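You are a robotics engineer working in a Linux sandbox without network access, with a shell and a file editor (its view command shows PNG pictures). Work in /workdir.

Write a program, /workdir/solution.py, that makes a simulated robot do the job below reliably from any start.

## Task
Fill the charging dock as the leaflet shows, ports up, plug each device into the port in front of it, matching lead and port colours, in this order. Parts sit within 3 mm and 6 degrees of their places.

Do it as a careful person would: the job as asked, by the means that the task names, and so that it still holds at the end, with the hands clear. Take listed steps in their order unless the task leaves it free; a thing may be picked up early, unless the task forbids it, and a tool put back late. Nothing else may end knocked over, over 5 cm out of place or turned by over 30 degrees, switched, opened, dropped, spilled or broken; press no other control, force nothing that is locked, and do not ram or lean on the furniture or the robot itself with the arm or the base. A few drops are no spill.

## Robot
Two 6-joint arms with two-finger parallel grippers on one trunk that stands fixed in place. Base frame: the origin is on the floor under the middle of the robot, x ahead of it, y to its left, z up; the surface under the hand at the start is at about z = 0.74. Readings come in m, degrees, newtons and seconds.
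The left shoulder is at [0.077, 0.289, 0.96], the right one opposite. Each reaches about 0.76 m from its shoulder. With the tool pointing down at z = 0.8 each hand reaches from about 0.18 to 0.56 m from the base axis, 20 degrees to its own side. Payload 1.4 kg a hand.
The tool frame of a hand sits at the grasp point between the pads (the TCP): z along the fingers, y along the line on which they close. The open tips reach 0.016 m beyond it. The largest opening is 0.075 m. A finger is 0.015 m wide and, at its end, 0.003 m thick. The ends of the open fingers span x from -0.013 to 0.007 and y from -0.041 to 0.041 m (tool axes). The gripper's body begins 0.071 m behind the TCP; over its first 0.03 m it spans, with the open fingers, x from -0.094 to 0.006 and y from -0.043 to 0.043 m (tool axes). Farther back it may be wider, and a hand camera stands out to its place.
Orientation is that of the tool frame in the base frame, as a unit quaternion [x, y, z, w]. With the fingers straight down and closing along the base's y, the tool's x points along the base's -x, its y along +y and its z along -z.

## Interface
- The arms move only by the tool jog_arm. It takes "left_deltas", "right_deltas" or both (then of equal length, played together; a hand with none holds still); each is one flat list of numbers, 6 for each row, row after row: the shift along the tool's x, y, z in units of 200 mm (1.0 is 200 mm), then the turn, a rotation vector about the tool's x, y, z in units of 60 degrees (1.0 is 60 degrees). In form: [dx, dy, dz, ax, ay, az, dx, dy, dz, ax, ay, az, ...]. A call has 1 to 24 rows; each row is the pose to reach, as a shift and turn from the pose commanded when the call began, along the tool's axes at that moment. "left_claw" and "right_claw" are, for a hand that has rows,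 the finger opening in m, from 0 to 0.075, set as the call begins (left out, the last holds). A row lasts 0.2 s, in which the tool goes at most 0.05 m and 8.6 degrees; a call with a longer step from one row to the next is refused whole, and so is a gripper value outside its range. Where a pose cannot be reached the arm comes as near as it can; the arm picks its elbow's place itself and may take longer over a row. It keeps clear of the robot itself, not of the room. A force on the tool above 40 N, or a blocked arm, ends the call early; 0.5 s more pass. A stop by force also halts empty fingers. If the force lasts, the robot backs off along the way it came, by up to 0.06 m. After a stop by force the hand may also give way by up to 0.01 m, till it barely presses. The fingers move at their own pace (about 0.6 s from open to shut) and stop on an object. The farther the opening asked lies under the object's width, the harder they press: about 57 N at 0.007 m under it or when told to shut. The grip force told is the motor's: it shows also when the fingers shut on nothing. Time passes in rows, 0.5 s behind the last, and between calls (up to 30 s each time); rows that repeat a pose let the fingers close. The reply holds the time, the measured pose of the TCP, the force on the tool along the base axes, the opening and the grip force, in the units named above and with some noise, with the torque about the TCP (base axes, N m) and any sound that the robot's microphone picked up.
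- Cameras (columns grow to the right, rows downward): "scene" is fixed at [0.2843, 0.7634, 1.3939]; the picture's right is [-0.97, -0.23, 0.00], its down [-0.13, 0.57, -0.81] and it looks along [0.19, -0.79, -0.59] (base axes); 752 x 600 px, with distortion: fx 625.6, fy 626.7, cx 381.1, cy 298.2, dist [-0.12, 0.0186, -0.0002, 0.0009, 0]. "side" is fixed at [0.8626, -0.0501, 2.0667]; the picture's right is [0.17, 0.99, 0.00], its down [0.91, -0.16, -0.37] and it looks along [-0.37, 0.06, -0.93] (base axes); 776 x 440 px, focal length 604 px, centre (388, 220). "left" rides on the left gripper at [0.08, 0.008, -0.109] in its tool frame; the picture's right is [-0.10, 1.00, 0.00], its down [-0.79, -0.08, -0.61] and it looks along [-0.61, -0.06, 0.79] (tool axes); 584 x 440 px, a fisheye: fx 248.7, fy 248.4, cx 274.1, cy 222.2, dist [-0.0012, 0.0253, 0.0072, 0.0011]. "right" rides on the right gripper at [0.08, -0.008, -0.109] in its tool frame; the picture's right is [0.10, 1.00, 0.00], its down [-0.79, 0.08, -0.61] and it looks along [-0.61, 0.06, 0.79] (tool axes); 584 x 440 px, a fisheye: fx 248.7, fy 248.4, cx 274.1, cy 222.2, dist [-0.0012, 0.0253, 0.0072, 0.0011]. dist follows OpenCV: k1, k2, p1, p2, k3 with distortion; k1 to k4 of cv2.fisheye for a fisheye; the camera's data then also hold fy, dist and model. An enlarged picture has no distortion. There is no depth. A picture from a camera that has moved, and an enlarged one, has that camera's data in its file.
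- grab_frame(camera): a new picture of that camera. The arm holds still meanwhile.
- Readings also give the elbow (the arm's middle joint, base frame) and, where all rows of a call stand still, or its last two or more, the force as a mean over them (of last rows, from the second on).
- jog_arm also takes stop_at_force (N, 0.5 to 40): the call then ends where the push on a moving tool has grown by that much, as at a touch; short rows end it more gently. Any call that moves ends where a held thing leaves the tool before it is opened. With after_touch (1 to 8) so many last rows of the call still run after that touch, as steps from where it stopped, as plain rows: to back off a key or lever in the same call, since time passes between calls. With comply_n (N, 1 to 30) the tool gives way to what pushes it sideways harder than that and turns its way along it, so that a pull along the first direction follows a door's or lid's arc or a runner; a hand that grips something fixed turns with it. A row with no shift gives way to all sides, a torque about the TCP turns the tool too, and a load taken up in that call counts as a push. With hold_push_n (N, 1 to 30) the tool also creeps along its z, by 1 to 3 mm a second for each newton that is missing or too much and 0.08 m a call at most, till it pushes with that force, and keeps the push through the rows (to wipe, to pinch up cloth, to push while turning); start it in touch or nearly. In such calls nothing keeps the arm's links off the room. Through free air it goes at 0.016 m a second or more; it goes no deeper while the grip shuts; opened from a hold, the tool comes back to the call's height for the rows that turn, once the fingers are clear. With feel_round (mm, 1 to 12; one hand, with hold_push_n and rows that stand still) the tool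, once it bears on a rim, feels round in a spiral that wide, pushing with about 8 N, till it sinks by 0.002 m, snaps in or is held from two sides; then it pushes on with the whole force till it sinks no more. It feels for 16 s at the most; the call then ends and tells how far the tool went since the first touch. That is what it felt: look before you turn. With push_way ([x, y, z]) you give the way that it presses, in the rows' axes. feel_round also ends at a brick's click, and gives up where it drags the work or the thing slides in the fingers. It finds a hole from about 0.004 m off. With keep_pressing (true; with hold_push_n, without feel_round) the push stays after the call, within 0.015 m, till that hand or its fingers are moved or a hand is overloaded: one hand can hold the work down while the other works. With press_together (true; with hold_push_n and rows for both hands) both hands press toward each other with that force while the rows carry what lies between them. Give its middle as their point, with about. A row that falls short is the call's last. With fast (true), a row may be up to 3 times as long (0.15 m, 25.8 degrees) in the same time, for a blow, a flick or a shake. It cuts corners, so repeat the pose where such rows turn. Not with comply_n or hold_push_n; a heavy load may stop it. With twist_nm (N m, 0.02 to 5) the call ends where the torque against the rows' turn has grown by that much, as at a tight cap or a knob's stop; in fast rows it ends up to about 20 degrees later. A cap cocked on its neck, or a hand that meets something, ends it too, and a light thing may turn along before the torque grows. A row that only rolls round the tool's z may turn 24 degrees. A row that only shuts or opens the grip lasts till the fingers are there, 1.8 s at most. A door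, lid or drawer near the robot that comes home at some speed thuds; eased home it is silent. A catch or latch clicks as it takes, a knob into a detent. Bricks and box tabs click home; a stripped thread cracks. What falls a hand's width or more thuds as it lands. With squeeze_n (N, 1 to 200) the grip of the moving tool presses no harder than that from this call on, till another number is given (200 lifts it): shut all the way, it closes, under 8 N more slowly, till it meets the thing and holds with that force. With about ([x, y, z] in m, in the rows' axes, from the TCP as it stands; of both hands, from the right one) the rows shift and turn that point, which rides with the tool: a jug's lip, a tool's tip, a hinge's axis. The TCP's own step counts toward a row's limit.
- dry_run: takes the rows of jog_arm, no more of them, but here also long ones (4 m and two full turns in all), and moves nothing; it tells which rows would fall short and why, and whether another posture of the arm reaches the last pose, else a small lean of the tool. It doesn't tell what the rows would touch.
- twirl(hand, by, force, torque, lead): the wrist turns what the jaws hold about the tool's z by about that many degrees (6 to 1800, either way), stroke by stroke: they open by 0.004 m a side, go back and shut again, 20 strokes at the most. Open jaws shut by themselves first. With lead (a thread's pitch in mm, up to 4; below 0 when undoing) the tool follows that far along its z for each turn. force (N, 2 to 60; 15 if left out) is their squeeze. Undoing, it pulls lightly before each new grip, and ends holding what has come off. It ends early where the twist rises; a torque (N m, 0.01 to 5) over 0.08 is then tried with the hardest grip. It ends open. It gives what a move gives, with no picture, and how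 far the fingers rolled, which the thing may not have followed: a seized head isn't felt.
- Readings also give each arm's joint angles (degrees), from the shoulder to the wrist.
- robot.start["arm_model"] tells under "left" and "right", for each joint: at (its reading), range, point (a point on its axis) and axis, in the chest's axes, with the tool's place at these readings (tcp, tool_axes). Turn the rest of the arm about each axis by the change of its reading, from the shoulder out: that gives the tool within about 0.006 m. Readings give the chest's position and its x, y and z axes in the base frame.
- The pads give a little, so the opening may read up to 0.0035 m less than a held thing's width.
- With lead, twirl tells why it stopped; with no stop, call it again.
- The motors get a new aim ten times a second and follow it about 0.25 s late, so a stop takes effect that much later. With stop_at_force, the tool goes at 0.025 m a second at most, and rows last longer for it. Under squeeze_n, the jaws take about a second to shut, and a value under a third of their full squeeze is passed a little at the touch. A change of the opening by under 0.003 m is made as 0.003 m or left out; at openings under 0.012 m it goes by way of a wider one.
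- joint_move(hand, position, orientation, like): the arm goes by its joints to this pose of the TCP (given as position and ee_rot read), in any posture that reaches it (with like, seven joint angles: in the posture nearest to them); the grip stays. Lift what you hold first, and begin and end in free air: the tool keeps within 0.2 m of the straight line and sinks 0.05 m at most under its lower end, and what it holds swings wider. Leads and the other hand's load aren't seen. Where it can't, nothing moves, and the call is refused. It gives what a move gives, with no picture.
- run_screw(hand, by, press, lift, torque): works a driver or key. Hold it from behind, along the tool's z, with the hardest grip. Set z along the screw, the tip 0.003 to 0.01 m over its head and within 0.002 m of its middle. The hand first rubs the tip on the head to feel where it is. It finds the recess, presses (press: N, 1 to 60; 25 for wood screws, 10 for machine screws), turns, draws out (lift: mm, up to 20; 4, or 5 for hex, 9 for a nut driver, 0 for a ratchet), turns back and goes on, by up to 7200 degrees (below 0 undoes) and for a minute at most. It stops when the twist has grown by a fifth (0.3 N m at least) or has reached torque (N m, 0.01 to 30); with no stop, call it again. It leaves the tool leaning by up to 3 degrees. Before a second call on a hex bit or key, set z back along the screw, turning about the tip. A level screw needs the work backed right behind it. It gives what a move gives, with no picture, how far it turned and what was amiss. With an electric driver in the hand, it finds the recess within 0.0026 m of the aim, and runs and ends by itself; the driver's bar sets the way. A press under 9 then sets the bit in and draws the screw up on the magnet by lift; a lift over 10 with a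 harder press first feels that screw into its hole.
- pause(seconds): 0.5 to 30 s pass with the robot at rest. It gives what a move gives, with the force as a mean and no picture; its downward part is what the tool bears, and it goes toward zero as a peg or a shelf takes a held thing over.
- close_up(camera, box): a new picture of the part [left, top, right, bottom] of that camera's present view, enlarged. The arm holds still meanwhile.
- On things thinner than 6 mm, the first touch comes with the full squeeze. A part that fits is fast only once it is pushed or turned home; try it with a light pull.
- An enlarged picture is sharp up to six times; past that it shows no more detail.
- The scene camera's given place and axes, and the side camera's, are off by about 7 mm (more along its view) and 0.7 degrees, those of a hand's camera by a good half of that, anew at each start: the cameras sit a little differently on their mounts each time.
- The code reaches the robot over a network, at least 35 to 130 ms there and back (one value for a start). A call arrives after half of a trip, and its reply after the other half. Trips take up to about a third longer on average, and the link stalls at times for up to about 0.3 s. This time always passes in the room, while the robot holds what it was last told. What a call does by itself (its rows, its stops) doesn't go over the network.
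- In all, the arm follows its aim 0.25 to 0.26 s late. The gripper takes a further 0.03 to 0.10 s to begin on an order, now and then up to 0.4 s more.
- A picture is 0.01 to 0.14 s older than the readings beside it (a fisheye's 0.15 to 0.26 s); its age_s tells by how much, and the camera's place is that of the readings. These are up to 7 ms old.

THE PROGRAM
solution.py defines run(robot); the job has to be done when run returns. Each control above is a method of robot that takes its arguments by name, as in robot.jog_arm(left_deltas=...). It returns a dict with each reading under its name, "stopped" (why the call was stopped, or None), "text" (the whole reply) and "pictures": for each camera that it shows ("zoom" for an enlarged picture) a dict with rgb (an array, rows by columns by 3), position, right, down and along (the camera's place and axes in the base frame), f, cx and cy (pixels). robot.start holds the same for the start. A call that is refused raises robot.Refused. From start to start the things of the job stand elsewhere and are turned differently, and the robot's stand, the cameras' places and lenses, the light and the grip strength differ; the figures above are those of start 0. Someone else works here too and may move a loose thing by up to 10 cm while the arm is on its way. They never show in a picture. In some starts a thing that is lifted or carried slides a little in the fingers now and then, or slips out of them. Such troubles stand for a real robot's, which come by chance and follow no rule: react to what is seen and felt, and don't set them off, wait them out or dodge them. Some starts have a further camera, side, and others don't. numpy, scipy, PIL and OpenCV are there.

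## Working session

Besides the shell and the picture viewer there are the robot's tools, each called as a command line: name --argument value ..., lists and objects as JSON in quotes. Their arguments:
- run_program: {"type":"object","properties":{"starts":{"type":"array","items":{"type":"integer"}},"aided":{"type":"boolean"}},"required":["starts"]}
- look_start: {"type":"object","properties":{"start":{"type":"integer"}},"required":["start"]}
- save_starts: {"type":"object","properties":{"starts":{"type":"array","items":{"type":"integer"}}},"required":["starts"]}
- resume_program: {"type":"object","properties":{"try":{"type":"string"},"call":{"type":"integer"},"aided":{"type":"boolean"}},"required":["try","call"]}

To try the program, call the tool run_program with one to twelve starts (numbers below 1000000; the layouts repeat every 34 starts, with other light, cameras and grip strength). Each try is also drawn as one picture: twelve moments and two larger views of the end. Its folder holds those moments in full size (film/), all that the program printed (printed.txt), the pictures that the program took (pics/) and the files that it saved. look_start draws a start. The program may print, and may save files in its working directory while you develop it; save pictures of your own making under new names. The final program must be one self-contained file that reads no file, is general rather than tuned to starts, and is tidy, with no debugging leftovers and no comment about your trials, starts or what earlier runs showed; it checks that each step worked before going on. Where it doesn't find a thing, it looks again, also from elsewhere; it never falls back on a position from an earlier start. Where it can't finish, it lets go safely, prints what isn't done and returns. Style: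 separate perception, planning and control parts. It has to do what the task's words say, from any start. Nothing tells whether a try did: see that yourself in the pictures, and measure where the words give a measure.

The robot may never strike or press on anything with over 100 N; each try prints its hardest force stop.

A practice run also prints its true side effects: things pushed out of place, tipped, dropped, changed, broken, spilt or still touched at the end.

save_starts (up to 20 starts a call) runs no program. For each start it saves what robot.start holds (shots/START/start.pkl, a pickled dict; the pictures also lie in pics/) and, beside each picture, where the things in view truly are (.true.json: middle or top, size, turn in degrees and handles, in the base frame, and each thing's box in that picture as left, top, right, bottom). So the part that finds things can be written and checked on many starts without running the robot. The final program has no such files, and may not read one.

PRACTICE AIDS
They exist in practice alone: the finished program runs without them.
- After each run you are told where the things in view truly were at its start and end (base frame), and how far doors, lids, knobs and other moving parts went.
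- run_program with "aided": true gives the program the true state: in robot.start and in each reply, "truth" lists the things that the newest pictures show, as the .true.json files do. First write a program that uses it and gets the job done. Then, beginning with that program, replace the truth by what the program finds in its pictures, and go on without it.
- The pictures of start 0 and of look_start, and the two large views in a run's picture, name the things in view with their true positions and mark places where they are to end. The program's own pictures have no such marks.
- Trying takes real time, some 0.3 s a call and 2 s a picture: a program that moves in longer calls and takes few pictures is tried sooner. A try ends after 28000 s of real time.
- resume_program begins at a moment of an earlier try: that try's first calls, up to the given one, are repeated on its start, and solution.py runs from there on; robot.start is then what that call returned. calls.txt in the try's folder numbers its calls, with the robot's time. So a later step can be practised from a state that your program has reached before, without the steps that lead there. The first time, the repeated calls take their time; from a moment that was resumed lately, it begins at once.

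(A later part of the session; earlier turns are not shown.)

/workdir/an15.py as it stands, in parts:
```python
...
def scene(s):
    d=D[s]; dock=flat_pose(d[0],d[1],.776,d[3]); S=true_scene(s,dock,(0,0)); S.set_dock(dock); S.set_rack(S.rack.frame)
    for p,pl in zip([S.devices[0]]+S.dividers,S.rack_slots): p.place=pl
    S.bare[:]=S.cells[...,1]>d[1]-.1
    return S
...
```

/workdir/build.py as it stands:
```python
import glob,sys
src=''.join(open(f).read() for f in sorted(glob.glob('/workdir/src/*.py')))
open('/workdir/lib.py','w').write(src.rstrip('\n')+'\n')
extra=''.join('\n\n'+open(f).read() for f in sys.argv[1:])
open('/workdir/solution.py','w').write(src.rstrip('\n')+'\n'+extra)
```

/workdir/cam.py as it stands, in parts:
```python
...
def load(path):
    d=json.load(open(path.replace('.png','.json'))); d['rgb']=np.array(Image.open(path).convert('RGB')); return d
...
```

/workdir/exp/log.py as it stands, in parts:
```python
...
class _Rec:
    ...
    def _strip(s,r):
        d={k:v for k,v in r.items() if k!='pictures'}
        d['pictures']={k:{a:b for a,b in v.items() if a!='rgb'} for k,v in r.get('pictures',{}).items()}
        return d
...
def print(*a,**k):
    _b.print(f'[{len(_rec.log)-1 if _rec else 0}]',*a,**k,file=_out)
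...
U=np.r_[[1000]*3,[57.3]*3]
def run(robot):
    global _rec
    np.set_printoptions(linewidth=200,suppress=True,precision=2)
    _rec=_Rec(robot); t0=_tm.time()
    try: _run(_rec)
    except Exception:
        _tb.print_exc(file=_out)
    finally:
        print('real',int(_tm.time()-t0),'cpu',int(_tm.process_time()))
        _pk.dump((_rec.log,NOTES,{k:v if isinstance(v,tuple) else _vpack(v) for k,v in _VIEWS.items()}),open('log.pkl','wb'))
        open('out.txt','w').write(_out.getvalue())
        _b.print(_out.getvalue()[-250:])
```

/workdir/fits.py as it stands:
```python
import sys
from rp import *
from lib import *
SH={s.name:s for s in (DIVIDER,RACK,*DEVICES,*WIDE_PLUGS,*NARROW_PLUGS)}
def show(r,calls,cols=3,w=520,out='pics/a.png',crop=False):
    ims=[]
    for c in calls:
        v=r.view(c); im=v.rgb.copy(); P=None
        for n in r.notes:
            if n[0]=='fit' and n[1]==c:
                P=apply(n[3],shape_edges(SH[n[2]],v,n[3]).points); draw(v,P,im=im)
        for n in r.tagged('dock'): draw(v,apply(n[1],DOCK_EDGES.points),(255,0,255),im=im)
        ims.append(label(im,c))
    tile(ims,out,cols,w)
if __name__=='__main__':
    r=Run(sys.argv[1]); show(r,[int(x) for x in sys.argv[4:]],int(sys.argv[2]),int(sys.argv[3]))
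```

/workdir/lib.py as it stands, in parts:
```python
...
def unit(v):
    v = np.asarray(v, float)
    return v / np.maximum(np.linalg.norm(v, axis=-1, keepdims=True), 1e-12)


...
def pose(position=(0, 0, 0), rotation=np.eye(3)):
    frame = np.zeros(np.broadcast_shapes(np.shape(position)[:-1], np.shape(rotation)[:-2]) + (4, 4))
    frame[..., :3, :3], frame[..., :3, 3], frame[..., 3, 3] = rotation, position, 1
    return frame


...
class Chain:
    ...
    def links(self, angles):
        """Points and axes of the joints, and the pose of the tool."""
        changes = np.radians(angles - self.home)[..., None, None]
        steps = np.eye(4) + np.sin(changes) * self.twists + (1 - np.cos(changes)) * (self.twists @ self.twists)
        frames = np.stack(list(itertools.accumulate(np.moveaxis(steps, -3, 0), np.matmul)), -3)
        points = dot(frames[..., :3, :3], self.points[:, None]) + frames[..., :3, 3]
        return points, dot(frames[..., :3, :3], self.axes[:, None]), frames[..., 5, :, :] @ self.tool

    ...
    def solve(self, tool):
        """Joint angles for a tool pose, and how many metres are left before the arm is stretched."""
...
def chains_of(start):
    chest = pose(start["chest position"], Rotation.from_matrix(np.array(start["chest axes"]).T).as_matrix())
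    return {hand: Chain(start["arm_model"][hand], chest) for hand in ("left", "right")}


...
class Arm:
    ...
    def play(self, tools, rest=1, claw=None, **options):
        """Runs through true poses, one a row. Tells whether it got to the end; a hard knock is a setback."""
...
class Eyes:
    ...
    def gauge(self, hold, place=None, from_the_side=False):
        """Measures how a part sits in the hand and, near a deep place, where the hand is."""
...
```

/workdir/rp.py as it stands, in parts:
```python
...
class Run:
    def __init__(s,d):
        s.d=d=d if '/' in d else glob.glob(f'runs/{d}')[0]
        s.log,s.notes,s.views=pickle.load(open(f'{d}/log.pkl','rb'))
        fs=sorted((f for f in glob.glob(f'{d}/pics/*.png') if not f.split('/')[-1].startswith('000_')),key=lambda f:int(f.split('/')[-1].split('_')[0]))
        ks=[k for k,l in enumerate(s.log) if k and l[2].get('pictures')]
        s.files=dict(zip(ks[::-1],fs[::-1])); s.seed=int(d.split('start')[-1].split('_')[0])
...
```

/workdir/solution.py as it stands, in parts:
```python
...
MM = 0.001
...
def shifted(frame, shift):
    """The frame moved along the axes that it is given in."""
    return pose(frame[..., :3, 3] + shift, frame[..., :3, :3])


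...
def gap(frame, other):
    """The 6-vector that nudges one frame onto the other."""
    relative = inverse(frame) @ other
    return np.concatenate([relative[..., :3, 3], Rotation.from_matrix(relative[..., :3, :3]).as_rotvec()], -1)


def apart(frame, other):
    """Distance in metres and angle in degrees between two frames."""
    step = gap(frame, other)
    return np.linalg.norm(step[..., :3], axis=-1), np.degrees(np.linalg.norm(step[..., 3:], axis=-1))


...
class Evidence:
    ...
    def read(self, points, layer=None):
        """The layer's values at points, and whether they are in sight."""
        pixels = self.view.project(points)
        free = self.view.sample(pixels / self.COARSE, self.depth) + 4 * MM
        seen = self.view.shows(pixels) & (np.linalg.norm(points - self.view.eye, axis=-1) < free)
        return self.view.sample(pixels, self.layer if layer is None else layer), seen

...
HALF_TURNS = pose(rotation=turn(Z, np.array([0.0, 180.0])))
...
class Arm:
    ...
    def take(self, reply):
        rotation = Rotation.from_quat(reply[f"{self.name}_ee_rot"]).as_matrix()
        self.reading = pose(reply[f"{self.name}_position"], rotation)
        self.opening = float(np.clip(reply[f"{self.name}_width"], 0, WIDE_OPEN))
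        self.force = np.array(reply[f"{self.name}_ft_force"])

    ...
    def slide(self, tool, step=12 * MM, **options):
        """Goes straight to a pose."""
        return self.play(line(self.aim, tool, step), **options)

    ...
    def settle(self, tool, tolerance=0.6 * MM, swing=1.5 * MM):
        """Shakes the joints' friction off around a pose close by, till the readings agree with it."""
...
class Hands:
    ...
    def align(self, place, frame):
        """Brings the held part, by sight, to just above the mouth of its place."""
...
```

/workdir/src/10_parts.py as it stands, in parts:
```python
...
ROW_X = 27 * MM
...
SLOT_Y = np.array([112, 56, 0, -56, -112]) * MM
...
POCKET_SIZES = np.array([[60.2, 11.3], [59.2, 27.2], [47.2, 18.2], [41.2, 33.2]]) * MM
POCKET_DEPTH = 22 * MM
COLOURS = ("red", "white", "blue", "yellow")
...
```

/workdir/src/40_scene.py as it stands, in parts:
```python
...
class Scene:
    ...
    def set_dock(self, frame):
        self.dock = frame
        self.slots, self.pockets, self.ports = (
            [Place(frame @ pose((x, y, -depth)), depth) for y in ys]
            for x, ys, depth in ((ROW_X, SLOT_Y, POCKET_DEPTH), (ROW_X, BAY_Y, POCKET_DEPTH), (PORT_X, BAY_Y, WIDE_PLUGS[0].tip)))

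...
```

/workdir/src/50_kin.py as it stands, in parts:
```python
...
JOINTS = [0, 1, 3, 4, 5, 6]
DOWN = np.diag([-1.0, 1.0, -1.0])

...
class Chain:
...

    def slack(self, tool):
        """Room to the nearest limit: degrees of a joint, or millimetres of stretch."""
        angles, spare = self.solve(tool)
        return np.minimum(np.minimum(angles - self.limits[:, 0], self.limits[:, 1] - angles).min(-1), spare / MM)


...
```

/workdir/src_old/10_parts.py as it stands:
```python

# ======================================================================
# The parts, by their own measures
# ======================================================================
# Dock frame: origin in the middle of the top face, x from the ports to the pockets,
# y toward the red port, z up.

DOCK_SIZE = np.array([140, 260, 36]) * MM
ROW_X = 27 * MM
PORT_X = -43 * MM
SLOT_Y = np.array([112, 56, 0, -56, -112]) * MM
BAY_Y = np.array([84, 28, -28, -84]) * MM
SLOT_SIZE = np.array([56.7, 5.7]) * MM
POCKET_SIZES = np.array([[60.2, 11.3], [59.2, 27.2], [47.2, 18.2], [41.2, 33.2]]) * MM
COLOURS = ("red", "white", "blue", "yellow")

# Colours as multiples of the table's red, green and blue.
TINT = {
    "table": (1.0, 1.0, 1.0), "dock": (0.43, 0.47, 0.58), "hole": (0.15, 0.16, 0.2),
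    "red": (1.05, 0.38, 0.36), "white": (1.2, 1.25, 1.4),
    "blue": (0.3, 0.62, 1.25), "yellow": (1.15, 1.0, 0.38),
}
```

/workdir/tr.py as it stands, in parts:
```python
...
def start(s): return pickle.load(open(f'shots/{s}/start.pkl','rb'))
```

```bash
cd /workdir && for s in 12 6; do echo == $s; grep -v sight runs/011_start$s/out.txt | cut -c1-130 | head -48; done
```

```text
== 12
[4] register scene 0.9922279792746114 [ -1.4    3.24 -11.69   0.19   0.08  -0.12]
[5] register side 1.0 [-11.01  -3.49  12.2   -0.23  -0.15   0.27]
[68] rack 0.78 0.78 [495.97 183.22 739.99] 27.299238978680332
[68] speaker [0.78] [662.11  86.17 740.  ] 94.59697309511083
[68] slim battery pack [0.68, -0.03] [433.61 -16.74 740.  ] -5.502820118425589
[68] big battery pack [0.47, 0.23, 0.16, 0.15, 0.15] [ 402.53 -139.04  740.  ] 85.08110158220964
[68] PICK divider 11.5 left [ 27.3 -40.   -0. ] 0.016
[71]    anchor 0.76 102 [-2.12  1.27 -1.49  0.11 -0.08  0.48]
[71]   measure divider 0.98 54 0.85 [ 0.   -0.35  0.02  0.1  -0.34  0.31]
[75]    anchor 0.77 103 [ 0.26 -0.36  0.3   0.04 -0.01 -0.04]
[75]   measure divider 0.84 46 0.73 [ 0.   -0.21  0.01 -0.26 -0.25 -0.06]
[80]   gripped 4.1000000000000005 4.500000000000001 [-1.2  0.2  0.5]
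[82]   gauge divider 1 0.65 36 1.0 [ 0.29 -1.08  0.42 -0.5  -0.09  1.25]
[82] PUT 5.9 False [560.68 -55.44 754.  ]
[85]    anchor 1.0 154 [-0.45  0.06  0.24 -0.02 -0.19  0.04]
[86]    anchor 0.99 209 [-0.11 -0.09 -0.15 -0.    0.06 -0.  ]
[87]    anchor 0.99 355 [ 0.03 -0.22  0.02 -0.04  0.02 -0.  ]
[87]   gauge divider 3 0.65 140 1.0 [-1.23 -0.05  0.35  0.19  1.05 -0.4 ]
[87]   align [ 0.19 -0.21  7.72  0.19  1.29 -0.38]
[91]    anchor 0.99 148 [-0.31 -0.21  0.57 -0.05 -0.05 -0.07]
[91]   gauge divider 1 0.8 44 1.0 [-0.01 -0.11  0.02  0.08  0.01 -0.29]
[91]   align [ 1.04 -0.55 -0.62 -0.03  0.1  -0.2 ]
[95]   sink 26.0 16.0 [ 0.38  0.89 17.36  0.1  -0.01  0.31] [-1.9  0.6  0.5]
[96]   sink 16.0 -3.0 [ 0.52  1.05  4.89  0.2  -0.22  0.35] [ 0.  -1.3  9.6]
[98]    anchor 0.95 148 [ 0.84  0.64  0.43 -0.07 -0.05  0.06]
[99]    anchor 1.0 225 [-0.14 -0.02 -0.06 -0.    0.08 -0.  ]
[100]    anchor 0.99 382 [ 0.03 -0.19  0.02 -0.04  0.04 -0.01]
[100]   gauge divider 3 0.66 141 1.0 [-0.05  0.2  -0.09  0.44  0.2  -0.28]
[100]   align [-1.27  0.76 -0.62  0.65  0.16 -0.07]
[104]   sink 24.8 16.0 [ 0.18  0.71 20.02 -0.01 -0.23 -0.03] [-5.5  4.2  3.9]
[106]    anchor 0.98 150 [ 0.26  0.29 -0.22  0.01  0.01  0.05]
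[107]    anchor 1.0 223 [-0.14 -0.02 -0.05  0.    0.08 -0.  ]
[108]    anchor 0.99 368 [ 0.01 -0.28  0.07 -0.04  0.04 -0.01]
[108]   gauge divider 3 0.7 150 1.0 [-0.01  0.04  0.02  0.1  -0.02 -0.08]
[108]   align [-0.36  0.38  0.5   0.07 -0.06 -0.21]
[112]   sink 26.8 16.0 [ 3.34 -1.08 21.01 -0.12 -0.87  0.01] [-2.8  2.1  2.7]
[114]    anchor 0.99 144 [-0.26 -0.56  0.03  0.03  0.01  0.03]
[115]    anchor 1.0 216 [-0.11 -0.06 -0.11  0.    0.08 -0.  ]
[116]    anchor 0.99 367 [ 0.03 -0.27  0.07 -0.04  0.04 -0.02]
[116]   gauge divider 3 0.65 140 1.0 [-0.04 -0.02  0.04  0.01 -0.03 -0.08]
[116]   align [ 0.17  2.24  0.22  0.24 -0.01 -0.13]
[120]    anchor 0.91 142 [-0.73 -1.13  0.1   0.04  0.01 -0.12]
[120]   gauge divider 1 0.84 46 1.0 [ 0.04 -0.05  0.06 -0.   -0.02 -0.06]
[120]   align [-0.98  2.21 -2.18  0.04  0.2  -0.01]
[124]    anchor 0.98 151 [-0.17  0.31 -0.26 -0.04 -0.01 -0.06]
[124]   gauge divider 1 0.84 47 1.0 [-0.02  0.06 -0.02  0.07 -0.01 -0.05]
[124]   align [-0.63  0.52 -0.72  0.02  0.12 -0.01]
[128]   sink 26.6 16.0 [ 3.02 -1.97 22.29 -0.29 -0.79 -0.1 ] [ 3.1 -2.9  5.8]
== 6
[4] register scene 1.0 [ 4.42  7.19 -8.69  0.37 -0.15  0.2 ]
[5] register side 1.0 [ 1.16 -8.43  3.41  0.35 -0.27 -1.06]
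[66] rack 0.72 0.75 [400.19  79.96 739.99] 7.121047053593835
[66] speaker [0.67, -0.09] [464.17 237.8  740.  ] 76.84315169748432
[66] slim battery pack [0.71, 0.71, -0.04, -0.07] [ 611.85 -278.57  740.  ] -15.497501418114055
[66] big battery pack [0.47, 0.2, 0.19, 0.19, 0.14] [500.66  81.73 740.  ] -112.0218979554103
[66] PICK divider 6.1 right [  7.12 -40.     0.  ] 0.016
[70]    anchor 0.7 93 [-0.02  0.98  0.97  0.37 -0.39 -0.29]
[70]   measure divider 0.84 47 0.85 [ 0.07 -0.12  1.18  0.41 -1.   -0.39]
[74]    anchor 0.7 92 [ 0.24 -0.38  0.22 -0.01  0.05 -0.02]
[74]   measure divider 0.75 42 0.88 [ 0.08  0.07  0.08  0.05 -0.5  -0.05]
[79]   gripped 4.0 4.500000000000001 [-1.1 -2.  -0.2]
[81]   gauge divider 1 0.87 47 1.0 [ 0.04 -0.01  0.07 -0.5  -0.04 -0.22]
[81] PUT 0.3 True [ 490.15 -307.04  754.  ]
[86]    anchor 0.98 96 [-0.45  1.24 -0.06 -0.05 -0.1   0.17]
[87]    anchor 0.93 169 [-0.02  0.29  0.2  -0.01  0.05  0.01]
[87]   gauge divider 2 0.83 99 1.0 [-1.07  0.01 -0.74 -0.14  1.48 -0.11]
[87]   align [ 0.46 -1.09  8.39 -0.02  1.32 -0.09]
[91]    anchor 0.99 101 [ 0.41 -0.7  -0.04  0.01 -0.07 -0.05]
[91]   gauge divider 1 0.8 43 1.0 [ 1.7  -0.09  0.16 -0.25 -1.53  0.17]
[91]   align [ 2.01  1.93  0.78 -0.33 -1.64  0.55]
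[95]    anchor 0.99 100 [-0.13 -0.67  0.11  0.   -0.04 -0.04]
[95]   gauge divider 1 0.81 44 1.0 [ 0.04 -0.05  0.02 -0.12 -0.02  0.17]
[95]   align [-1.14  1.2  -0.39 -0.13  0.54  0.19]
[99]   sink 25.8 16.0 [ 1.56 -0.65 17.3  -0.17 -0.54 -0.36] [ 1.5 -0.2  0.2]
[100]   sink 16.0 -3.0 [ 1.92 -0.16  4.25 -0.21 -0.54 -0.25] [-12.5   0.5  21.2]
[102]    anchor 0.99 97 [ 0.24  0.6  -0.08 -0.01 -0.02  0.02]
[103]    anchor 0.9 182 [ 0.2   0.35  0.24  0.01  0.1  -0.  ]
[103]   gauge divider 2 0.66 79 1.0 [-1.47 -0.    0.31 -0.22  1.57  0.1 ]
[103]   align [-1.79 -0.4   2.03 -0.43  1.37 -0.13]
[107]    anchor 0.99 98 [-0.15 -1.14 -0.08  0.04  0.03 -0.08]
[107]   gauge divider 1 0.8 43 1.0 [ 0.01 -0.04  0.02 -0.    0.    0.04]
[107]   align [ 0.44  0.72  0.72 -0.2  -0.12 -0.12]
[111]   sink 25.2 16.0 [ 0.04 -0.26 16.99  0.17 -0.16 -0.34] [ 0.  -0.5 -0.7]
[112]   sink 16.0 -3.0 [ 0.51  0.51  4.12  0.08 -0.05 -0.12] [-14.2  -0.2  22.1]
[114]    anchor 0.97 96 [ 0.25  0.97  0.38 -0.03 -0.02  0.08]
[115]    anchor 0.82 167 [ 0.26  0.44  0.35 -0.03  0.09  0.01]
[115]   gauge divider 2 0.67 80 1.0 [-0.24 -0.01  0.01 -0.14  0.23  0.03]
[115]   align [-0.43 -0.28  0.92  0.01  0.18 -0.12]
[119]   sink 26.2 16.0 [ 5.67  0.66 21.69  0.13 -1.15  0.08] [-0.6 -0.7  7.7]
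[121]    anchor 0.99 101 [-0.08 -0.51 -0.06 -0.   -0.01 -0.03]
[122]    anchor 0.9 181 [ 0.07  0.45  0.36  0.    0.07 -0.01]
[122]   gauge divider 2 0.64 76 1.0 [ 0.08  0.02 -0.02  0.    0.08 -0.  ]
[122]   align [-0.32  1.63  0.75  0.25  0.29  0.1 ]
[126]    anchor 0.98 96 [ 0.25 -0.08  0.08  0.01  0.01 -0.04]
[126]   gauge divider 1 0.81 44 1.0 [ 0.   -0.03 -0.01  0.1   0.   -0.03]
[126]   align [-0.75  0.18  0.03  0.05  0.   -0.02]
[130]   sink 25.8 16.0 [-0.24 -0.37 16.08 -0.22  0.17 -0.02] [2.9 0.2 0.6]
```

```bash
cd /workdir && grep -h "sink.* -3.0" runs/011_start*/out.txt | cut -c1-110 | awk 'NR%2==1' | head -16; grep -h "sink.* 16.0 \[" runs/011_start{1,26}/out.txt | cut -c1-110 | head -12; python3 fits.py 011_start12 3 520 82 85 86 87 91 75
```

```text
[137]   sink 25.4 16.0 [ 4.08 -3.06 23.28 -0.65 -1.2   0.01] [ 1.3 -2.2  2.9]
[244]   sink 16.0 -3.0 [ 3.36  0.96  5.14  0.52 -1.27  0.41] [-7.2  5.3  7.5]
[287]   sink 16.0 -3.0 [ 1.39  1.03  3.84  0.22 -0.7   0.33] [-7.9  3.9  9.2]
[96]   sink 16.0 -3.0 [ 0.52  1.05  4.89  0.2  -0.22  0.35] [ 0.  -1.3  9.6]
[221]   sink 16.0 -3.0 [ 1.57  1.54  4.6   0.29 -0.61  0.46] [-7.4  5.5  8.9]
[301]   sink 16.0 -3.0 [ 1.44  2.04  4.99  0.11 -0.55  0.17] [-1.5  1.5  9.9]
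[128]   sink 16.0 -3.0 [ 0.77  0.8   3.94  0.18 -0.44  0.09] [-0.4 -1.7 10.7]
[157]   sink 16.0 -3.0 [ 0.48  0.41  4.16 -0.13 -0.42  0.15] [-0.5 -1.4  9.3]
[186]   sink 16.0 -3.0 [ 1.03  0.99  3.85 -0.09 -0.44 -0.01] [ 1.3 -1.7 10.6]
[202]   sink 16.0 -3.0 [ 0.25  0.73  4.2   0.33 -0.45 -0.01] [ 1.1 -2.8 10.1]
[217]   sink 16.0 -3.0 [ 0.85  0.77  3.7   0.36 -0.51  0.06] [-6.9  3.5  8.7]
[253]   sink 16.0 -3.0 [ 0.39  0.96  4.01  0.59 -0.37  0.23] [-4.3  1.7  9.4]
[112]   sink 16.0 -3.0 [ 0.51  0.51  4.12  0.08 -0.05 -0.12] [-14.2  -0.2  22.1]
[152]   sink 16.0 -3.0 [ 1.09  0.66  3.74 -0.08 -0.33  0.16] [-16.6  -0.4  22.4]
[193]   sink 16.0 -3.0 [ 1.53  0.23  3.47 -0.02 -0.22  0.1 ] [-14.   -0.1  22.6]
[239]   sink 16.0 -3.0 [ 1.9  -0.4   3.44  0.19 -0.96 -0.13] [-16.3   0.9  24.5]
[105]   sink 26.0 16.0 [ 4.19  1.09 22.94  0.55 -1.1   0.36] [ 0.3 -0.8  4.2]
[117]   sink 25.4 16.0 [ 3.72 -2.16 22.18 -0.54 -0.99  0.16] [-3.5  4.8  3.5]
[137]   sink 25.4 16.0 [ 4.08 -3.06 23.28 -0.65 -1.2   0.01] [ 1.3 -2.2  2.9]
[157]   sink 25.6 16.0 [ 4.44 -3.43 22.16 -0.48 -1.17  0.27] [ 1.8 -2.6  2.4]
[173]   sink 25.2 16.0 [ 0.82 -0.91 19.83 -0.12 -0.34  0.16] [-4.3  5.4  2.5]
[191]   sink 26.0 16.0 [ 2.06  0.09 19.65 -0.37 -0.61  0.4 ] [-5.5  5.6  1.8]
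[203]   sink 25.8 16.0 [ 0.6  -0.14 16.06  0.11 -0.12  0.06] [ 3.3 -4.5  0.1]
[212]   sink 25.7 16.0 [ 1.49  0.44 20.27  0.29 -0.68  0.07] [ 0.  -2.5  5. ]
[220]   sink 24.9 16.0 [ 3.61 -3.9  21.47 -0.75 -0.89  0.08] [-2.1  3.6  1.7]
[243]   sink 27.6 16.0 [ 1.46  0.15 17.04 -0.13 -0.5   0.21] [ 2.9 -4.  -0.6]
[266]   sink 24.9 16.0 [ 1.45  0.2  20.27  0.13 -0.36 -0.  ] [-3.   3.   3.4]
[278]   sink 26.5 16.0 [ 0.54  1.22 15.92 -0.01  0.17  0.08] [ 1.6 -2.9  0.5]
```

View /workdir/pics/a.png

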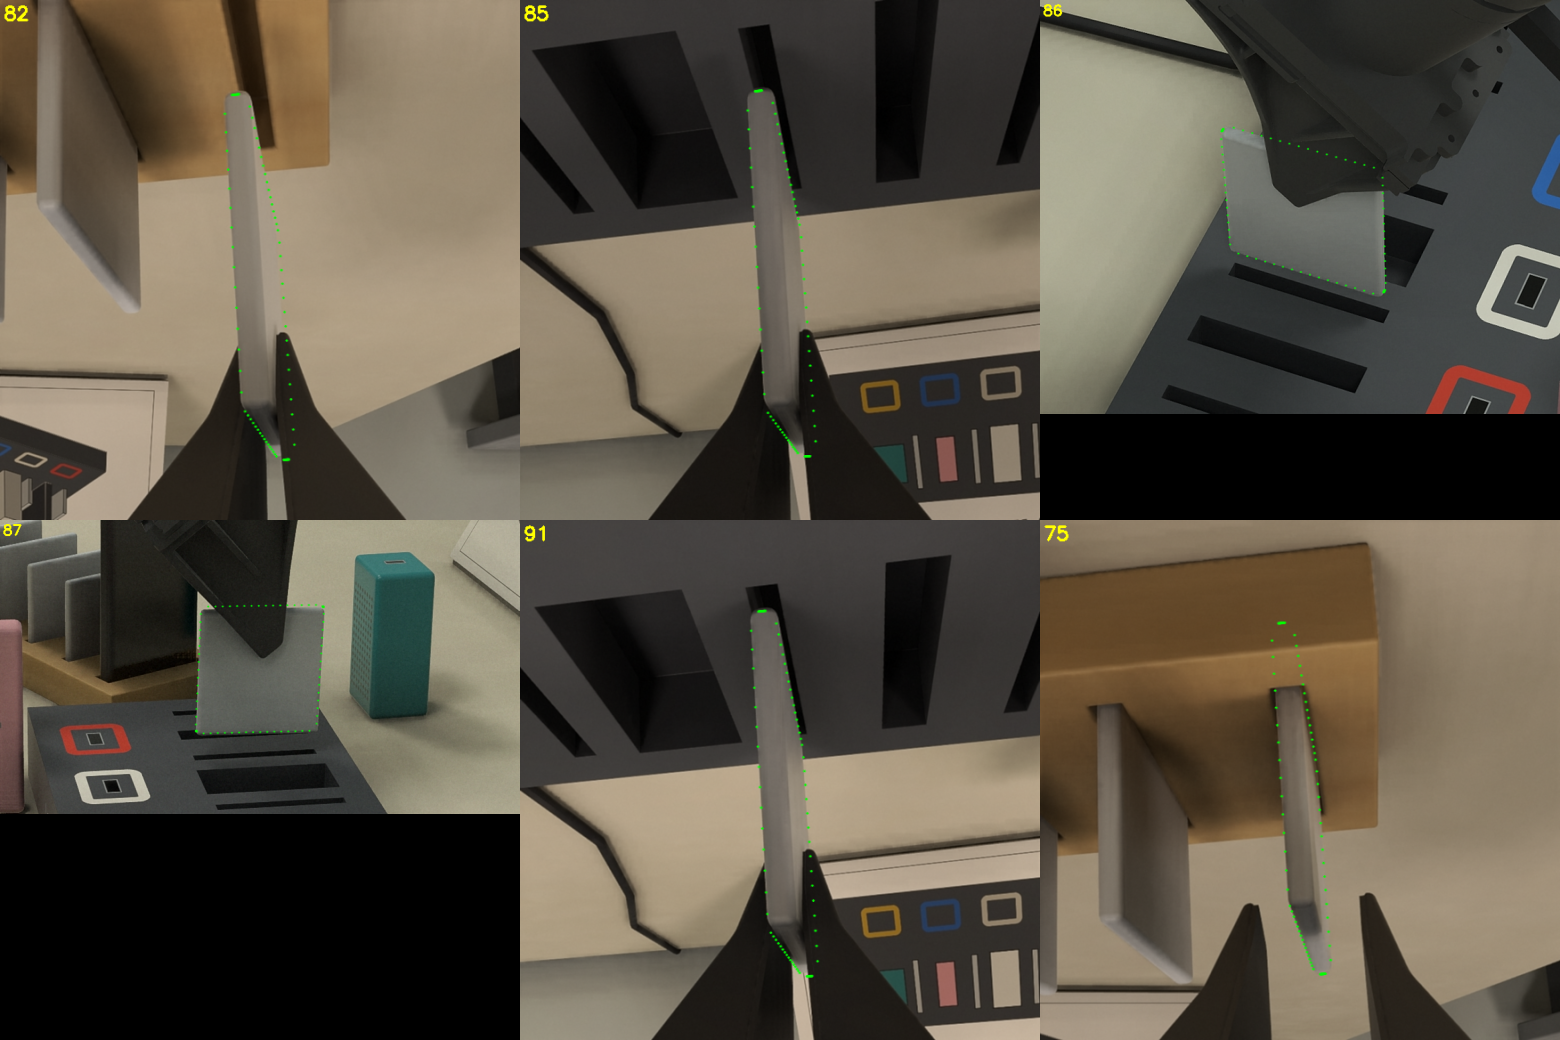

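```bash
cd /workdir && cat > exp/snap.py <<'EOF'
import pickle as _pk, io as _io, zlib as _zl, base64 as _b64
def _shapes(g): return {s.name:s for s in (g['DIVIDER'],g['RACK'],*g['DEVICES'],*g['WIDE_PLUGS'],*g['NARROW_PLUGS'])}
def dump_job(job,g):
    class P(_pk.Pickler):
        def persistent_id(s,o):
            n=type(o).__name__
            if n=='_Rec': return ('robot',)
            if n=='Shape': return ('shape',o.name)
            if isinstance(o,type) and g.get(o.__name__) is o: return ('class',o.__name__)
            if n=='ndarray' and o.ndim==3 and o.size>300000: return ('zeros',o.shape,o.dtype.str)
            if n=='Generator': return ('rng',)
    f=_io.BytesIO(); P(f,2).dump(job); return _b64.b85encode(_zl.compress(f.getvalue(),9)).decode()
def load_job(text,robot,g):
    class Un(_pk.Unpickler):
        def persistent_load(s,p):
            if p[0]=='robot': return robot
            if p[0]=='shape': return _shapes(g)[p[1]]
            if p[0]=='class': return g[p[1]]
            if p[0]=='rng': return np.random.default_rng(1)
            return np.zeros(p[1],p[2])
    return Un(_io.BytesIO(_zl.decompress(_b64.b85decode(text)))).load()
EOF
cat > replay.py <<'EOF'
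"""replay(run, call) -> (job, globals): runs the try's own program against its log up to and including a call."""
import sys,glob,pickle,os,numpy as np,types,tempfile
from PIL import Image
exec(open('/workdir/exp/snap.py').read())
class Stop(BaseException): pass
def replay(run,call,src=None,verbose=False):
    d=os.path.abspath(glob.glob(f'/workdir/runs/{run}')[0]); log=pickle.load(open(f'{d}/log.pkl','rb'))[0]
    fs=sorted((f for f in glob.glob(f'{d}/pics/*.png') if not f.split('/')[-1].startswith('000_')),key=lambda f:int(f.split('/')[-1].split('_')[0]))
    ks=[k for k,l in enumerate(log) if k and l[2].get('pictures')]
    files=dict(zip(ks[::-1],fs[::-1])); rd=lambda f:np.array(Image.open(f).convert('RGB'))
    class Robot:
        class Refused(Exception): pass
        def __init__(s):
            s.k=0; s.start=dict(log[0][2])
            s.start['pictures']={n:dict(p,rgb=rd(f'{d}/pics/000_{n}.png')) for n,p in s.start['pictures'].items() if os.path.exists(f'{d}/pics/000_{n}.png')}
        def __getattr__(s,name):
            def f(**kw):
                s.k+=1
                if s.k>call or s.k>=len(log): raise Stop
                n,a,r=log[s.k]
                if n!=name: print('DIVERGED at',s.k,n,name); raise Stop
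                if 'refused' in r: raise s.Refused(r['refused'])
                return dict(r,pictures={c:dict(p,rgb=rd(files[s.k])) for c,p in r['pictures'].items()})
            return f
    m=types.ModuleType('rerun'); sys.modules['rerun']=m; g=m.__dict__
    exec(compile(open(src or f'{d}/solution.py').read(),'solution.py','exec'),g)
    cwd=os.getcwd(); os.chdir(tempfile.mkdtemp()); so=sys.stdout
    if not verbose: sys.stdout=open(os.devnull,'w')
    job=None
    try: g['run'](Robot())
    except Stop as e:
        tb=e.__traceback__
        while tb:
            for v in tb.tb_frame.f_locals.values():
                if type(v).__name__=='Job': job=v
            tb=tb.tb_next
    finally: os.chdir(cwd); sys.stdout=so
    return job,g
def snapshot(run,call):
    f=f'/workdir/snaps/{run}_{call}.txt'
    if not os.path.exists(f):
        job,g=replay(run,call); os.makedirs('/workdir/snaps',exist_ok=True); open(f,'w').write(dump_job(job,g))
    return open(f).read()
def job_at(run,call):
    import lib
    return load_job(snapshot(run,call),None,lib.__dict__)
if __name__=='__main__':
    run,call,script=sys.argv[1],int(sys.argv[2]),sys.argv[3]
    text=snapshot(run,call)
    open('/workdir/exp/_resume.py','w').write(open('/workdir/exp/snap.py').read()+f'\n_STATE={text!r}\n'+open(script).read()+'\ndef run(robot):\n    job=load_job(_STATE,robot,globals())\n    go(job,robot)\n')
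    os.system('python3 /workdir/build.py /workdir/exp/_resume.py /workdir/exp/log.py'); print(len(text))
EOF
cat > exp/r1.py <<'EOF'
def go(job,robot):
    H=job.hands; hold=H.hold; arm=hold.arm; place=job.scene.slots[1]
    place=min(job.scene.slots,key=lambda p:apart(p.frame,hold.frame)[0])
    frame=min(place.frame@HALF_TURNS,key=lambda f:apart(f,hold.frame)[1])
    for off,push,w in (((1.5,1.5),8,4),((-2,1.5),5,4),((1,-2.5),8,5),((-1.5,-1),4,3)):
        H.align(place,frame)
        arm.settle(shifted(frame@hold.grip.tool,np.r_[off,23]*MM))
        print('before',off,gap(frame,hold.frame)*U)
        way=(arm.command[:3,:3].T@-Z).tolist()
        t0=robot.log[-1][2]['t']
        r=robot.jog_arm(**{arm.name+'_deltas':[0.0]*6*3},hold_push_n=push,feel_round=w,push_way=way)
        arm.take(r); print(r['stopped'],round(r['t']-t0,1),r['text'][:400].replace('\n',' | '))
        print('after',gap(frame,hold.frame)*U,arm.force)
        arm.command=arm.reading
        arm.slide(shifted(arm.aim,28*MM*Z),4*MM)
        print('lifted: command-reading',gap(arm.command,arm.reading)*U)
        arm.command=arm.reading
        arm.slide(shifted(frame@hold.grip.tool,32*MM*Z),4*MM)
EOF
sed -n 92,97p runs/011_start12/calls.txt | cut -c1-150; time python3 replay.py 011_start12 94 exp/r1.py
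```

```text
92 142.9 s jog_arm
93 144.9 s jog_arm
94 146.8 s jog_arm
95 150.8 s jog_arm
96 155.6 s jog_arm
97 157.9 s jog_arm
308882
real	0m18.991s
user	0m18.742s
sys	0m0.377s
```

```bash
cd /workdir && python3 - <<'EOF'
s=open('exp/snap.py').read()
s=s.replace("            if n=='ndarray' and o.ndim==3","            if o is job.scene.cells: return ('cells',)\n            if n=='ndarray' and o.ndim==3")
s=s.replace("            if p[0]=='rng'","            if p[0]=='cells': return g['Scene']().cells\n            if p[0]=='rng'")
open('exp/snap.py','w').write(s)
EOF
rm -rf snaps; python3 replay.py 011_start12 94 exp/r1.py
```

```text
62282
```

resume_program --try "011_start12" --call 94

```text
start 12: the program ran to its end; ended at 317 s after 80 calls; force stops 0; side effects: cd divider1 is still touched; picture: runs/012_start12/film.png
truly, at the start (base frame, m): dock divider middle [0.446, 0.276, 0.775], turned -63.0 degrees; dock divider middle [0.462, 0.244, 0.775], turned -63.0 degrees; dock divider middle [0.479, 0.213, 0.775], turned -63.0 degrees; dock divider middle [0.495, 0.181, 0.775], turned -63.0 degrees; dock divider middle [0.512, 0.149, 0.775], turned -63.0 degrees; small phone middle [0.529, 0.117, 0.807], turned -63.0 degrees; big battery pack middle [0.395, -0.125, 0.792], turned 173.0 degrees; slim battery pack middle [0.426, -0.006, 0.786], turned -95.0 degrees; pocket speaker middle [0.654, 0.097, 0.78], turned -177.0 degrees; short red lead middle [0.304, -0.351, 0.742]; wide red plug middle [0.33, -0.253, 0.744], turned -25.0 degrees; narrow red plug middle [0.363, -0.27, 0.744], turned -25.0 degrees; short white lead middle [0.665, -0.399, 0.742]; wide white plug middle [0.712, -0.309, 0.744], turned -39.0 degrees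; narrow white plug middle [0.741, -0.334, 0.744], turned -39.0 degrees; short blue lead middle [0.611, -0.324, 0.743]
truly, at the end (base frame, m): dock divider middle [0.549, -0.046, 0.815], turned -90.0 degrees; dock divider middle [0.462, 0.244, 0.775], turned -62.0 degrees; dock divider middle [0.479, 0.212, 0.775], turned -62.0 degrees; dock divider middle [0.495, 0.181, 0.775], turned -62.0 degrees; dock divider middle [0.512, 0.149, 0.775], turned -62.0 degrees; small phone middle [0.529, 0.117, 0.807], turned -62.0 degrees; big battery pack middle [0.395, -0.125, 0.792], turned 173.0 degrees; slim battery pack middle [0.426, -0.006, 0.786], turned -95.0 degrees; pocket speaker middle [0.654, 0.097, 0.78], turned -177.0 degrees; short red lead middle [0.304, -0.351, 0.742]; wide red plug middle [0.33, -0.253, 0.744], turned -25.0 degrees; narrow red plug middle [0.363, -0.27, 0.744], turned -25.0 degrees; short white lead middle [0.665, -0.399, 0.742]; wide white plug middle [0.712, -0.309, 0.744], turned -39.0 degrees; narrow white plug middle [0.741, -0.334, 0.744], turned -39.0 degrees; short blue lead middle [0.611, -0.324, 0.743]
ow: [0.254, 0.1389, 1.0859] | right_position: [0.2324, -0.5047, 0.993] | right_ee_rot: [0.267, 0
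[78] after [ 0.11  0.47  5.03  0.67 -0.26  1.29] [-7.3  6.8  5.7]
[79] lifted: command-reading [ 4.5  -1.27  6.23  0.59  0.1   0.27]
[80] real 174 cpu 3
```

```bash
cd /workdir && grep -v "anchor\|gauge" runs/012_start12/out.txt | cut -c1-330; python3 - <<'EOF'
from rp import *
r=Run('012_start12')
for l in r.log:
    if 'feel_round' in l[1]: print({k:v for k,v in l[2].items() if not k.startswith(('right','left_j','chest','text','pict'))}); print(l[2]['text'][-500:]); break
EOF
```

```text
[3]   align [ 0.14  0.56  0.04  0.31  0.05 -0.24]
[9] before (1.5, 1.5) [ 1.15  1.22 22.93 -0.09 -0.06  0.04]
[10] stopped in row 3 (left hand): it sank and bears again, or is held from two sides; the commanded pose is now the measured one 2.9 t: 162.2 | left_position: [0.5523, -0.0374, 0.8096] | left_ee_rot: [0.018, 0.943, 0.007, 0.332] | left_ft_force: [-0.7, 0.3, 1.7] | left_mean force: [-1.1, -0.36, 5.54] | left_moment: [0.06, -0.02
[10] after [1.63 2.52 6.84 0.4  0.66 0.09] [-0.7  0.3  1.7]
[11] lifted: command-reading [4.57 0.48 2.74 0.05 0.36 0.11]
[15]   align [ 0.38  0.84  7.92  0.06  0.17 -0.22]
[19]   align [ 0.68 -2.06  2.87 -0.39 -0.19 -0.08]
[23]   align [ 0.74 -0.42  0.29 -0.16 -0.24 -0.05]
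[29] before (-2, 1.5) [-0.55  0.58 24.95 -0.22 -0.12 -0.  ]
[30] None 18.5 t: 208.3 | left_position: [0.5506, -0.0366, 0.8082] | left_ee_rot: [0.005, 0.937, 0.004, 0.349] | left_ft_force: [2.7, -5.8, 9.8] | left_mean force: [-2.93, 0.39, 7.53] | left_moment: [0.04, 0.39, 0.01] | left_width: 0.0041 | left_finger_force: 53.9 | left_joint angles: [39.1, 60.8, 0.0, 57.8, 27.7, 114.6, 31.0] |
[30] after [ 1.15  2.34  6.05 -0.3  -1.19  1.09] [ 2.7 -5.8  9.8]
[31] lifted: command-reading [ 7.3   0.74  7.16  0.11  0.87 -0.04]
[35]   align [-1.99  2.4   7.63  0.26  0.23  0.28]
[39]   align [-1.66  1.24 -1.03  0.03  0.04  0.1 ]
[43]   align [-1.86  0.25  0.94  0.06  0.06  0.05]
[47]   align [-1.89 -0.73 -1.3  -0.09  0.12 -0.1 ]
[51]   align [ 0.1   0.42  1.53 -0.23 -0.02 -0.12]
[57] before (1, -2.5) [ 0.93 -3.13 24.61 -0.16 -0.1   0.08]
[58] None 17.6 t: 266.4 | left_position: [0.5498, -0.0418, 0.8222] | left_ee_rot: [-0.009, 0.916, -0.014, 0.4] | left_ft_force: [-0.9, -0.2, 11.7] | left_mean force: [-0.13, -0.09, 9.77] | left_moment: [0.02, 0.12, 0.07] | left_width: 0.0041 | left_finger_force: 53.6 | left_joint angles: [40.3, 55.3, 0.0, 68.5, 16.2, 117.3, 31.2
[58] after [ 4.8  -5.11 21.99 -2.93 -7.33  1.81] [-0.9 -0.2 11.7]
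[59] lifted: command-reading [31.01  9.06  2.57 -0.84  6.59  2.52]
[63]   align [-5.81 -2.35  5.34 -0.28  1.75 -0.1 ]
[67]   align [-1.22  1.9  -1.73  0.15  0.26  0.18]
[71]   align [-1.04  0.84 -0.94  0.11  0.02  0.11]
[77] before (-1.5, -1) [-1.8  -1.49 23.99 -0.06 -0.01  0.11]
[78] None 18.5 t: 313.7 | left_position: [0.5505, -0.0395, 0.8076] | left_ee_rot: [0.007, 0.935, 0.013, 0.355] | left_ft_force: [-7.3, 6.8, 5.7] | left_mean force: [-2.71, 1.28, 6.88] | left_moment: [-0.03, 0.18, -0.09] | left_width: 0.0041 | left_finger_force: 54.4 | left_joint angles: [39.8, 61.4, 0.0, 57.0, 27.8, 116.1, 30.8]
[78] after [ 0.11  0.47  5.03  0.67 -0.26  1.29] [-7.3  6.8  5.7]
[79] lifted: command-reading [ 4.5  -1.27  6.23  0.59  0.1   0.27]
[80] real 174 cpu 3
{'stopped': 'stopped in row 3 (left hand): it sank and bears again, or is held from two sides; the commanded pose is now the measured one', 't': 162.2, 'left_position': [0.5523, -0.0374, 0.8096], 'left_ee_rot': [0.018, 0.943, 0.007, 0.332], 'left_ft_force': [-0.7, 0.3, 1.7], 'left_mean force': [-1.1, -0.36, 5.54], 'left_moment': [0.06, -0.02, -0.02], 'left_width': 0.0041, 'left_finger_force': 53.8, 'left_elbow': [0.259, 0.1398, 1.0801], "left joints allow a turn about the tool's z of": [150.0, -90.0], 'the left tool went since the first touch': [0.0009, -0.0001, -0.0142], 'stopped in row 3 (left hand)': 'it sank and bears again, or is held from two sides; the commanded pose is now the measured one'}
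.0749
right_finger_force: 0.1
right_joint angles: [-48.3, -0.1, 0.0, 100.9, 70.2, 88.2, -17.1]
right_elbow: [0.0731, -0.3141, 1.224]
left joints allow a turn about the tool's z of: [150.0, -90.0]
the left tool went since the first touch: [0.0009, -0.0001, -0.0142]
chest position: [-0.0001, 0.0001, 0.96]
chest axes: [[1.0, 0.0, 0.0001], [0.0, 1.0, 0.0], [-0.0001, 0.0, 1.0]]
stopped in row 3 (left hand): it sank and bears again, or is held from two sides; the commanded pose is now the measured one
```

```bash
cd /workdir && cat > an17.py <<'EOF'
from rp import *
from lib import *
import re
K=np.array([300,330,330,22,22,20.])
for run in ('011_start12','011_start1','011_start6','011_start26'):
    r=Run(run); ch=chains_of(r.log[0][2]); n=0
    for ln in open(r.d+'/out.txt'):
        m=re.match(r'\[(\d+)\]\s+sink (\S+) 16.0 \[(.*?)\] \[(.*?)\]',ln)
        if not m: continue
        g=np.array(m[3].split(),float)
        if g[2]<21: continue
        c=int(m[1]); hand='left' if 'left_deltas' in r.log[c][1] else 'right'; R=r.log[c][2]
        T=pose(R[hand+'_position'],Rotation.from_quat(R[hand+'_ee_rot']).as_matrix())
        P,A,_=ch[hand].links(ch[hand].solve(T)[0]); tip=T[:3,3]+T[:3,2]*.008-.046*Z
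        J=np.c_[np.cross(A,tip-P),A].T
        d=J@((J[:3].T@Z)/K)
        print(run,c,'seen',g-[0,0,16,0,0,0],'model',d*U/d[2]/1000*(g[2]-16),'N/mm',round(1e-3/d[2],2),m[4]); n+=1
        if n>3: break
EOF
python3 an17.py
```

```text
011_start12 112 seen [ 3.34 -1.08  5.01 -0.12 -0.87  0.01] model [ 4.36 -2.23  5.01 -0.51 -1.    0.15] N/mm 0.51 -2.8  2.1  2.7
011_start12 128 seen [ 3.02 -1.97  6.29 -0.29 -0.79 -0.1 ] model [ 5.46 -2.83  6.29 -0.65 -1.25  0.19] N/mm 0.51  3.1 -2.9  5.8
011_start12 178 seen [ 2.62 -1.35  5.22 -0.12 -0.34 -0.37] model [ 4.53 -2.34  5.22 -0.53 -1.04  0.15] N/mm 0.52  0.9 -0.9  4.9
011_start12 186 seen [ 3.46 -0.11  5.32 -0.1  -1.01  0.17] model [ 4.62 -2.37  5.32 -0.54 -1.06  0.16] N/mm 0.51 -3.1  1.9  3.3
011_start1 105 seen [ 4.19  1.09  6.94  0.55 -1.1   0.36] model [ 4.87 -3.03  6.94 -0.82 -1.24  0.34] N/mm 0.44  0.3 -0.8  4.2
011_start1 117 seen [ 3.72 -2.16  6.18 -0.54 -0.99  0.16] model [ 4.49 -2.88  6.18 -0.75 -1.12  0.29] N/mm 0.45 -3.5  4.8  3.5
011_start1 137 seen [ 4.08 -3.06  7.28 -0.65 -1.2   0.01] model [ 5.44 -3.48  7.28 -0.87 -1.33  0.32] N/mm 0.47  1.3 -2.2  2.9
011_start1 157 seen [ 4.44 -3.43  6.16 -0.48 -1.17  0.27] model [ 4.56 -2.9   6.16 -0.74 -1.12  0.28] N/mm 0.46  1.8 -2.6  2.4
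011_start6 119 seen [ 5.67  0.66  5.69  0.13 -1.15  0.08] model [ 7.55 -0.09  5.69 -0.01 -1.62  0.05] N/mm 0.6 -0.6 -0.7  7.7
011_start6 227 seen [ 6.38 -0.04  5.7  -0.14 -1.3   0.26] model [ 7.18 -0.14  5.7  -0.03 -1.57  0.04] N/mm 0.54 -1.5 -1.1  4.5
011_start26 120 seen [ 2.23 -1.46  5.34 -0.17 -0.64 -0.31] model [ 4.89 -3.15  5.34 -0.68 -1.08  0.11] N/mm 0.67  3.  -4.7  6.7
011_start26 141 seen [ 1.91 -0.59  5.02 -0.58 -0.6  -0.17] model [ 4.63 -3.01  5.02 -0.65 -1.02  0.11] N/mm 0.66 -0.1  0.6  6.2
011_start26 164 seen [ 4.   -2.48  5.2  -0.33 -0.77  0.02] model [ 4.75 -3.05  5.2  -0.66 -1.05  0.11] N/mm 0.66  2.3 -2.8  5.7
011_start26 260 seen [ 3.35 -2.14  5.38 -0.56 -0.7   0.35] model [ 4.93 -3.17  5.38 -0.69 -1.08  0.12] N/mm 0.67 -4.7  3.9  3.4
```

```bash
cd /workdir && python3 - <<'EOF'
p='src/10_parts.py'; s=open(p).read()
s=s.replace("POCKET_DEPTH = 22 * MM","SLOT_DEPTH, POCKET_DEPTH = 18 * MM, 18 * MM")
open(p,'w').write(s)
p='src/40_scene.py'; s=open(p).read()
s=s.replace("(ROW_X, SLOT_Y, POCKET_DEPTH)","(ROW_X, SLOT_Y, SLOT_DEPTH)")
open(p,'w').write(s)
p='src/50_kin.py'; s=open(p).read()
s=s.replace('''    def slack(self, tool):''','''    def give(self, tool, point, force):
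        """How a point of the hand shifts and turns, in base axes, under a force there."""
        points, axes, _ = self.links(self.solve(tool)[0])
        rates = np.c_[np.cross(axes, point - points), axes]
        return (rates[:, :3] @ force / JOINT_STIFFNESS) @ rates

    def slack(self, tool):''')
s=s.replace("DOWN = np.diag","JOINT_STIFFNESS = np.array([300.0, 330.0, 330.0, 22.0, 22.0, 20.0])\nDOWN = np.diag")
open(p,'w').write(s)
EOF
cat > exp/r2.py <<'EOF'
def raster(H,mouth,width,rows=42,periods=2.5,p0=2,p1=6):
    hold=H.hold; arm=hold.arm; tool=mouth@hold.grip.tool
    give=arm.chain.give(tool,mouth[:3,3],Z); slide=0.75*give[:3]/give[2]*(1,1,0)
    out=unit(slide+0.05*unit((mouth[:3,3]-arm.chain.root)*(1,1,0)))
    t=np.linspace(0,1,rows)[:,None]
    press=(p0+(p1-p0)*t)*MM
    path=width*((2*t-1)*out+np.sin(2*np.pi*periods*t)*np.cross(Z,out))-press*(Z+slide)
    path=np.vstack([-width*out+2*MM*Z,-width*out,path,-6*MM*Z,-7*MM*Z])
    arm.play(shifted(tool,path))
    return gap(mouth,hold.frame)
def go(job,robot):
    H=job.hands; hold=H.hold; arm=hold.arm
    job.scene.set_dock(job.scene.dock)
    place=min(job.scene.slots,key=lambda p:apart(p.frame,hold.frame)[0])
    frame=min(place.frame@HALF_TURNS,key=lambda f:apart(f,hold.frame)[1])
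    rng=np.random.default_rng(3)
    for k in range(14):
        if k%4==0: H.align(place,frame)
        else: job.eyes.gauge(hold,place)
        off=np.r_[rng.normal(size=2)*0.8,0]*MM
        mouth=shifted(frame,place.depth*Z+off)
        arm.settle(shifted(mouth@hold.grip.tool,4*MM*Z),0.4*MM)
        b=gap(mouth,hold.frame)
        w=(2,3)[k%2]
        print('TRY',w,off*1000,b*U,'->',raster(H,mouth,w*MM)*U,arm.force)
        arm.slide(shifted(frame@hold.grip.tool,(place.depth+6*MM)*Z),4*MM)
EOF
python3 replay.py 011_start12 94 exp/r2.py
```

```text
62282
```

resume_program --try "011_start12" --call 94

```text
start 12: the program ran to its end; ended at 427 s after 118 calls; force stops 0; side effects: cd divider1 is still touched; picture: runs/013_start12/film.png
truly, at the start (base frame, m): dock divider middle [0.446, 0.276, 0.775], turned -63.0 degrees; dock divider middle [0.462, 0.244, 0.775], turned -63.0 degrees; dock divider middle [0.479, 0.213, 0.775], turned -63.0 degrees; dock divider middle [0.495, 0.181, 0.775], turned -63.0 degrees; dock divider middle [0.512, 0.149, 0.775], turned -63.0 degrees; small phone middle [0.529, 0.117, 0.807], turned -63.0 degrees; big battery pack middle [0.395, -0.125, 0.792], turned 173.0 degrees; slim battery pack middle [0.426, -0.006, 0.786], turned -95.0 degrees; pocket speaker middle [0.654, 0.097, 0.78], turned -177.0 degrees; short red lead middle [0.304, -0.351, 0.742]; wide red plug middle [0.33, -0.253, 0.744], turned -25.0 degrees; narrow red plug middle [0.363, -0.27, 0.744], turned -25.0 degrees; short white lead middle [0.665, -0.399, 0.742]; wide white plug middle [0.712, -0.309, 0.744], turned -39.0 degrees; narrow white plug middle [0.741, -0.334, 0.744], turned -39.0 degrees; short blue lead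 middle [0.611, -0.324, 0.743]
truly, at the end (base frame, m): dock divider middle [0.552, -0.044, 0.809], turned -90.0 degrees; dock divider middle [0.462, 0.244, 0.775], turned -62.0 degrees; dock divider middle [0.479, 0.212, 0.775], turned -62.0 degrees; dock divider middle [0.495, 0.181, 0.775], turned -62.0 degrees; dock divider middle [0.512, 0.149, 0.775], turned -62.0 degrees; small phone middle [0.529, 0.117, 0.807], turned -62.0 degrees; big battery pack middle [0.395, -0.125, 0.792], turned 173.0 degrees; slim battery pack middle [0.426, -0.006, 0.786], turned -95.0 degrees; pocket speaker middle [0.654, 0.097, 0.78], turned -177.0 degrees; short red lead middle [0.304, -0.351, 0.742]; wide red plug middle [0.33, -0.253, 0.744], turned -25.0 degrees; narrow red plug middle [0.363, -0.27, 0.744], turned -25.0 degrees; short white lead middle [0.665, -0.399, 0.742]; wide white plug middle [0.712, -0.309, 0.744], turned -39.0 degrees; narrow white plug middle [0.741, -0.334, 0.744], turned -39.0 degrees; short blue lead middle [0.611, -0.324, 0.743]
9  0.21 -0.03 -0.02 -0.09]
[112]   gauge divider 1 0.84 47 1.0 [ 0.04  0.01  0.06  0.05 -0.02 -0.04]
[117] TRY 3 [ 1.55 -0.22  0.  ] [ 1.26  0.32  6.2  -0.09 -0.3   0.02] -> [-1.1   1.3  -7.17  0.18  0.31 -0.01] [-5.4  4.3 -0.8]
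[118] real 269 cpu 3
```

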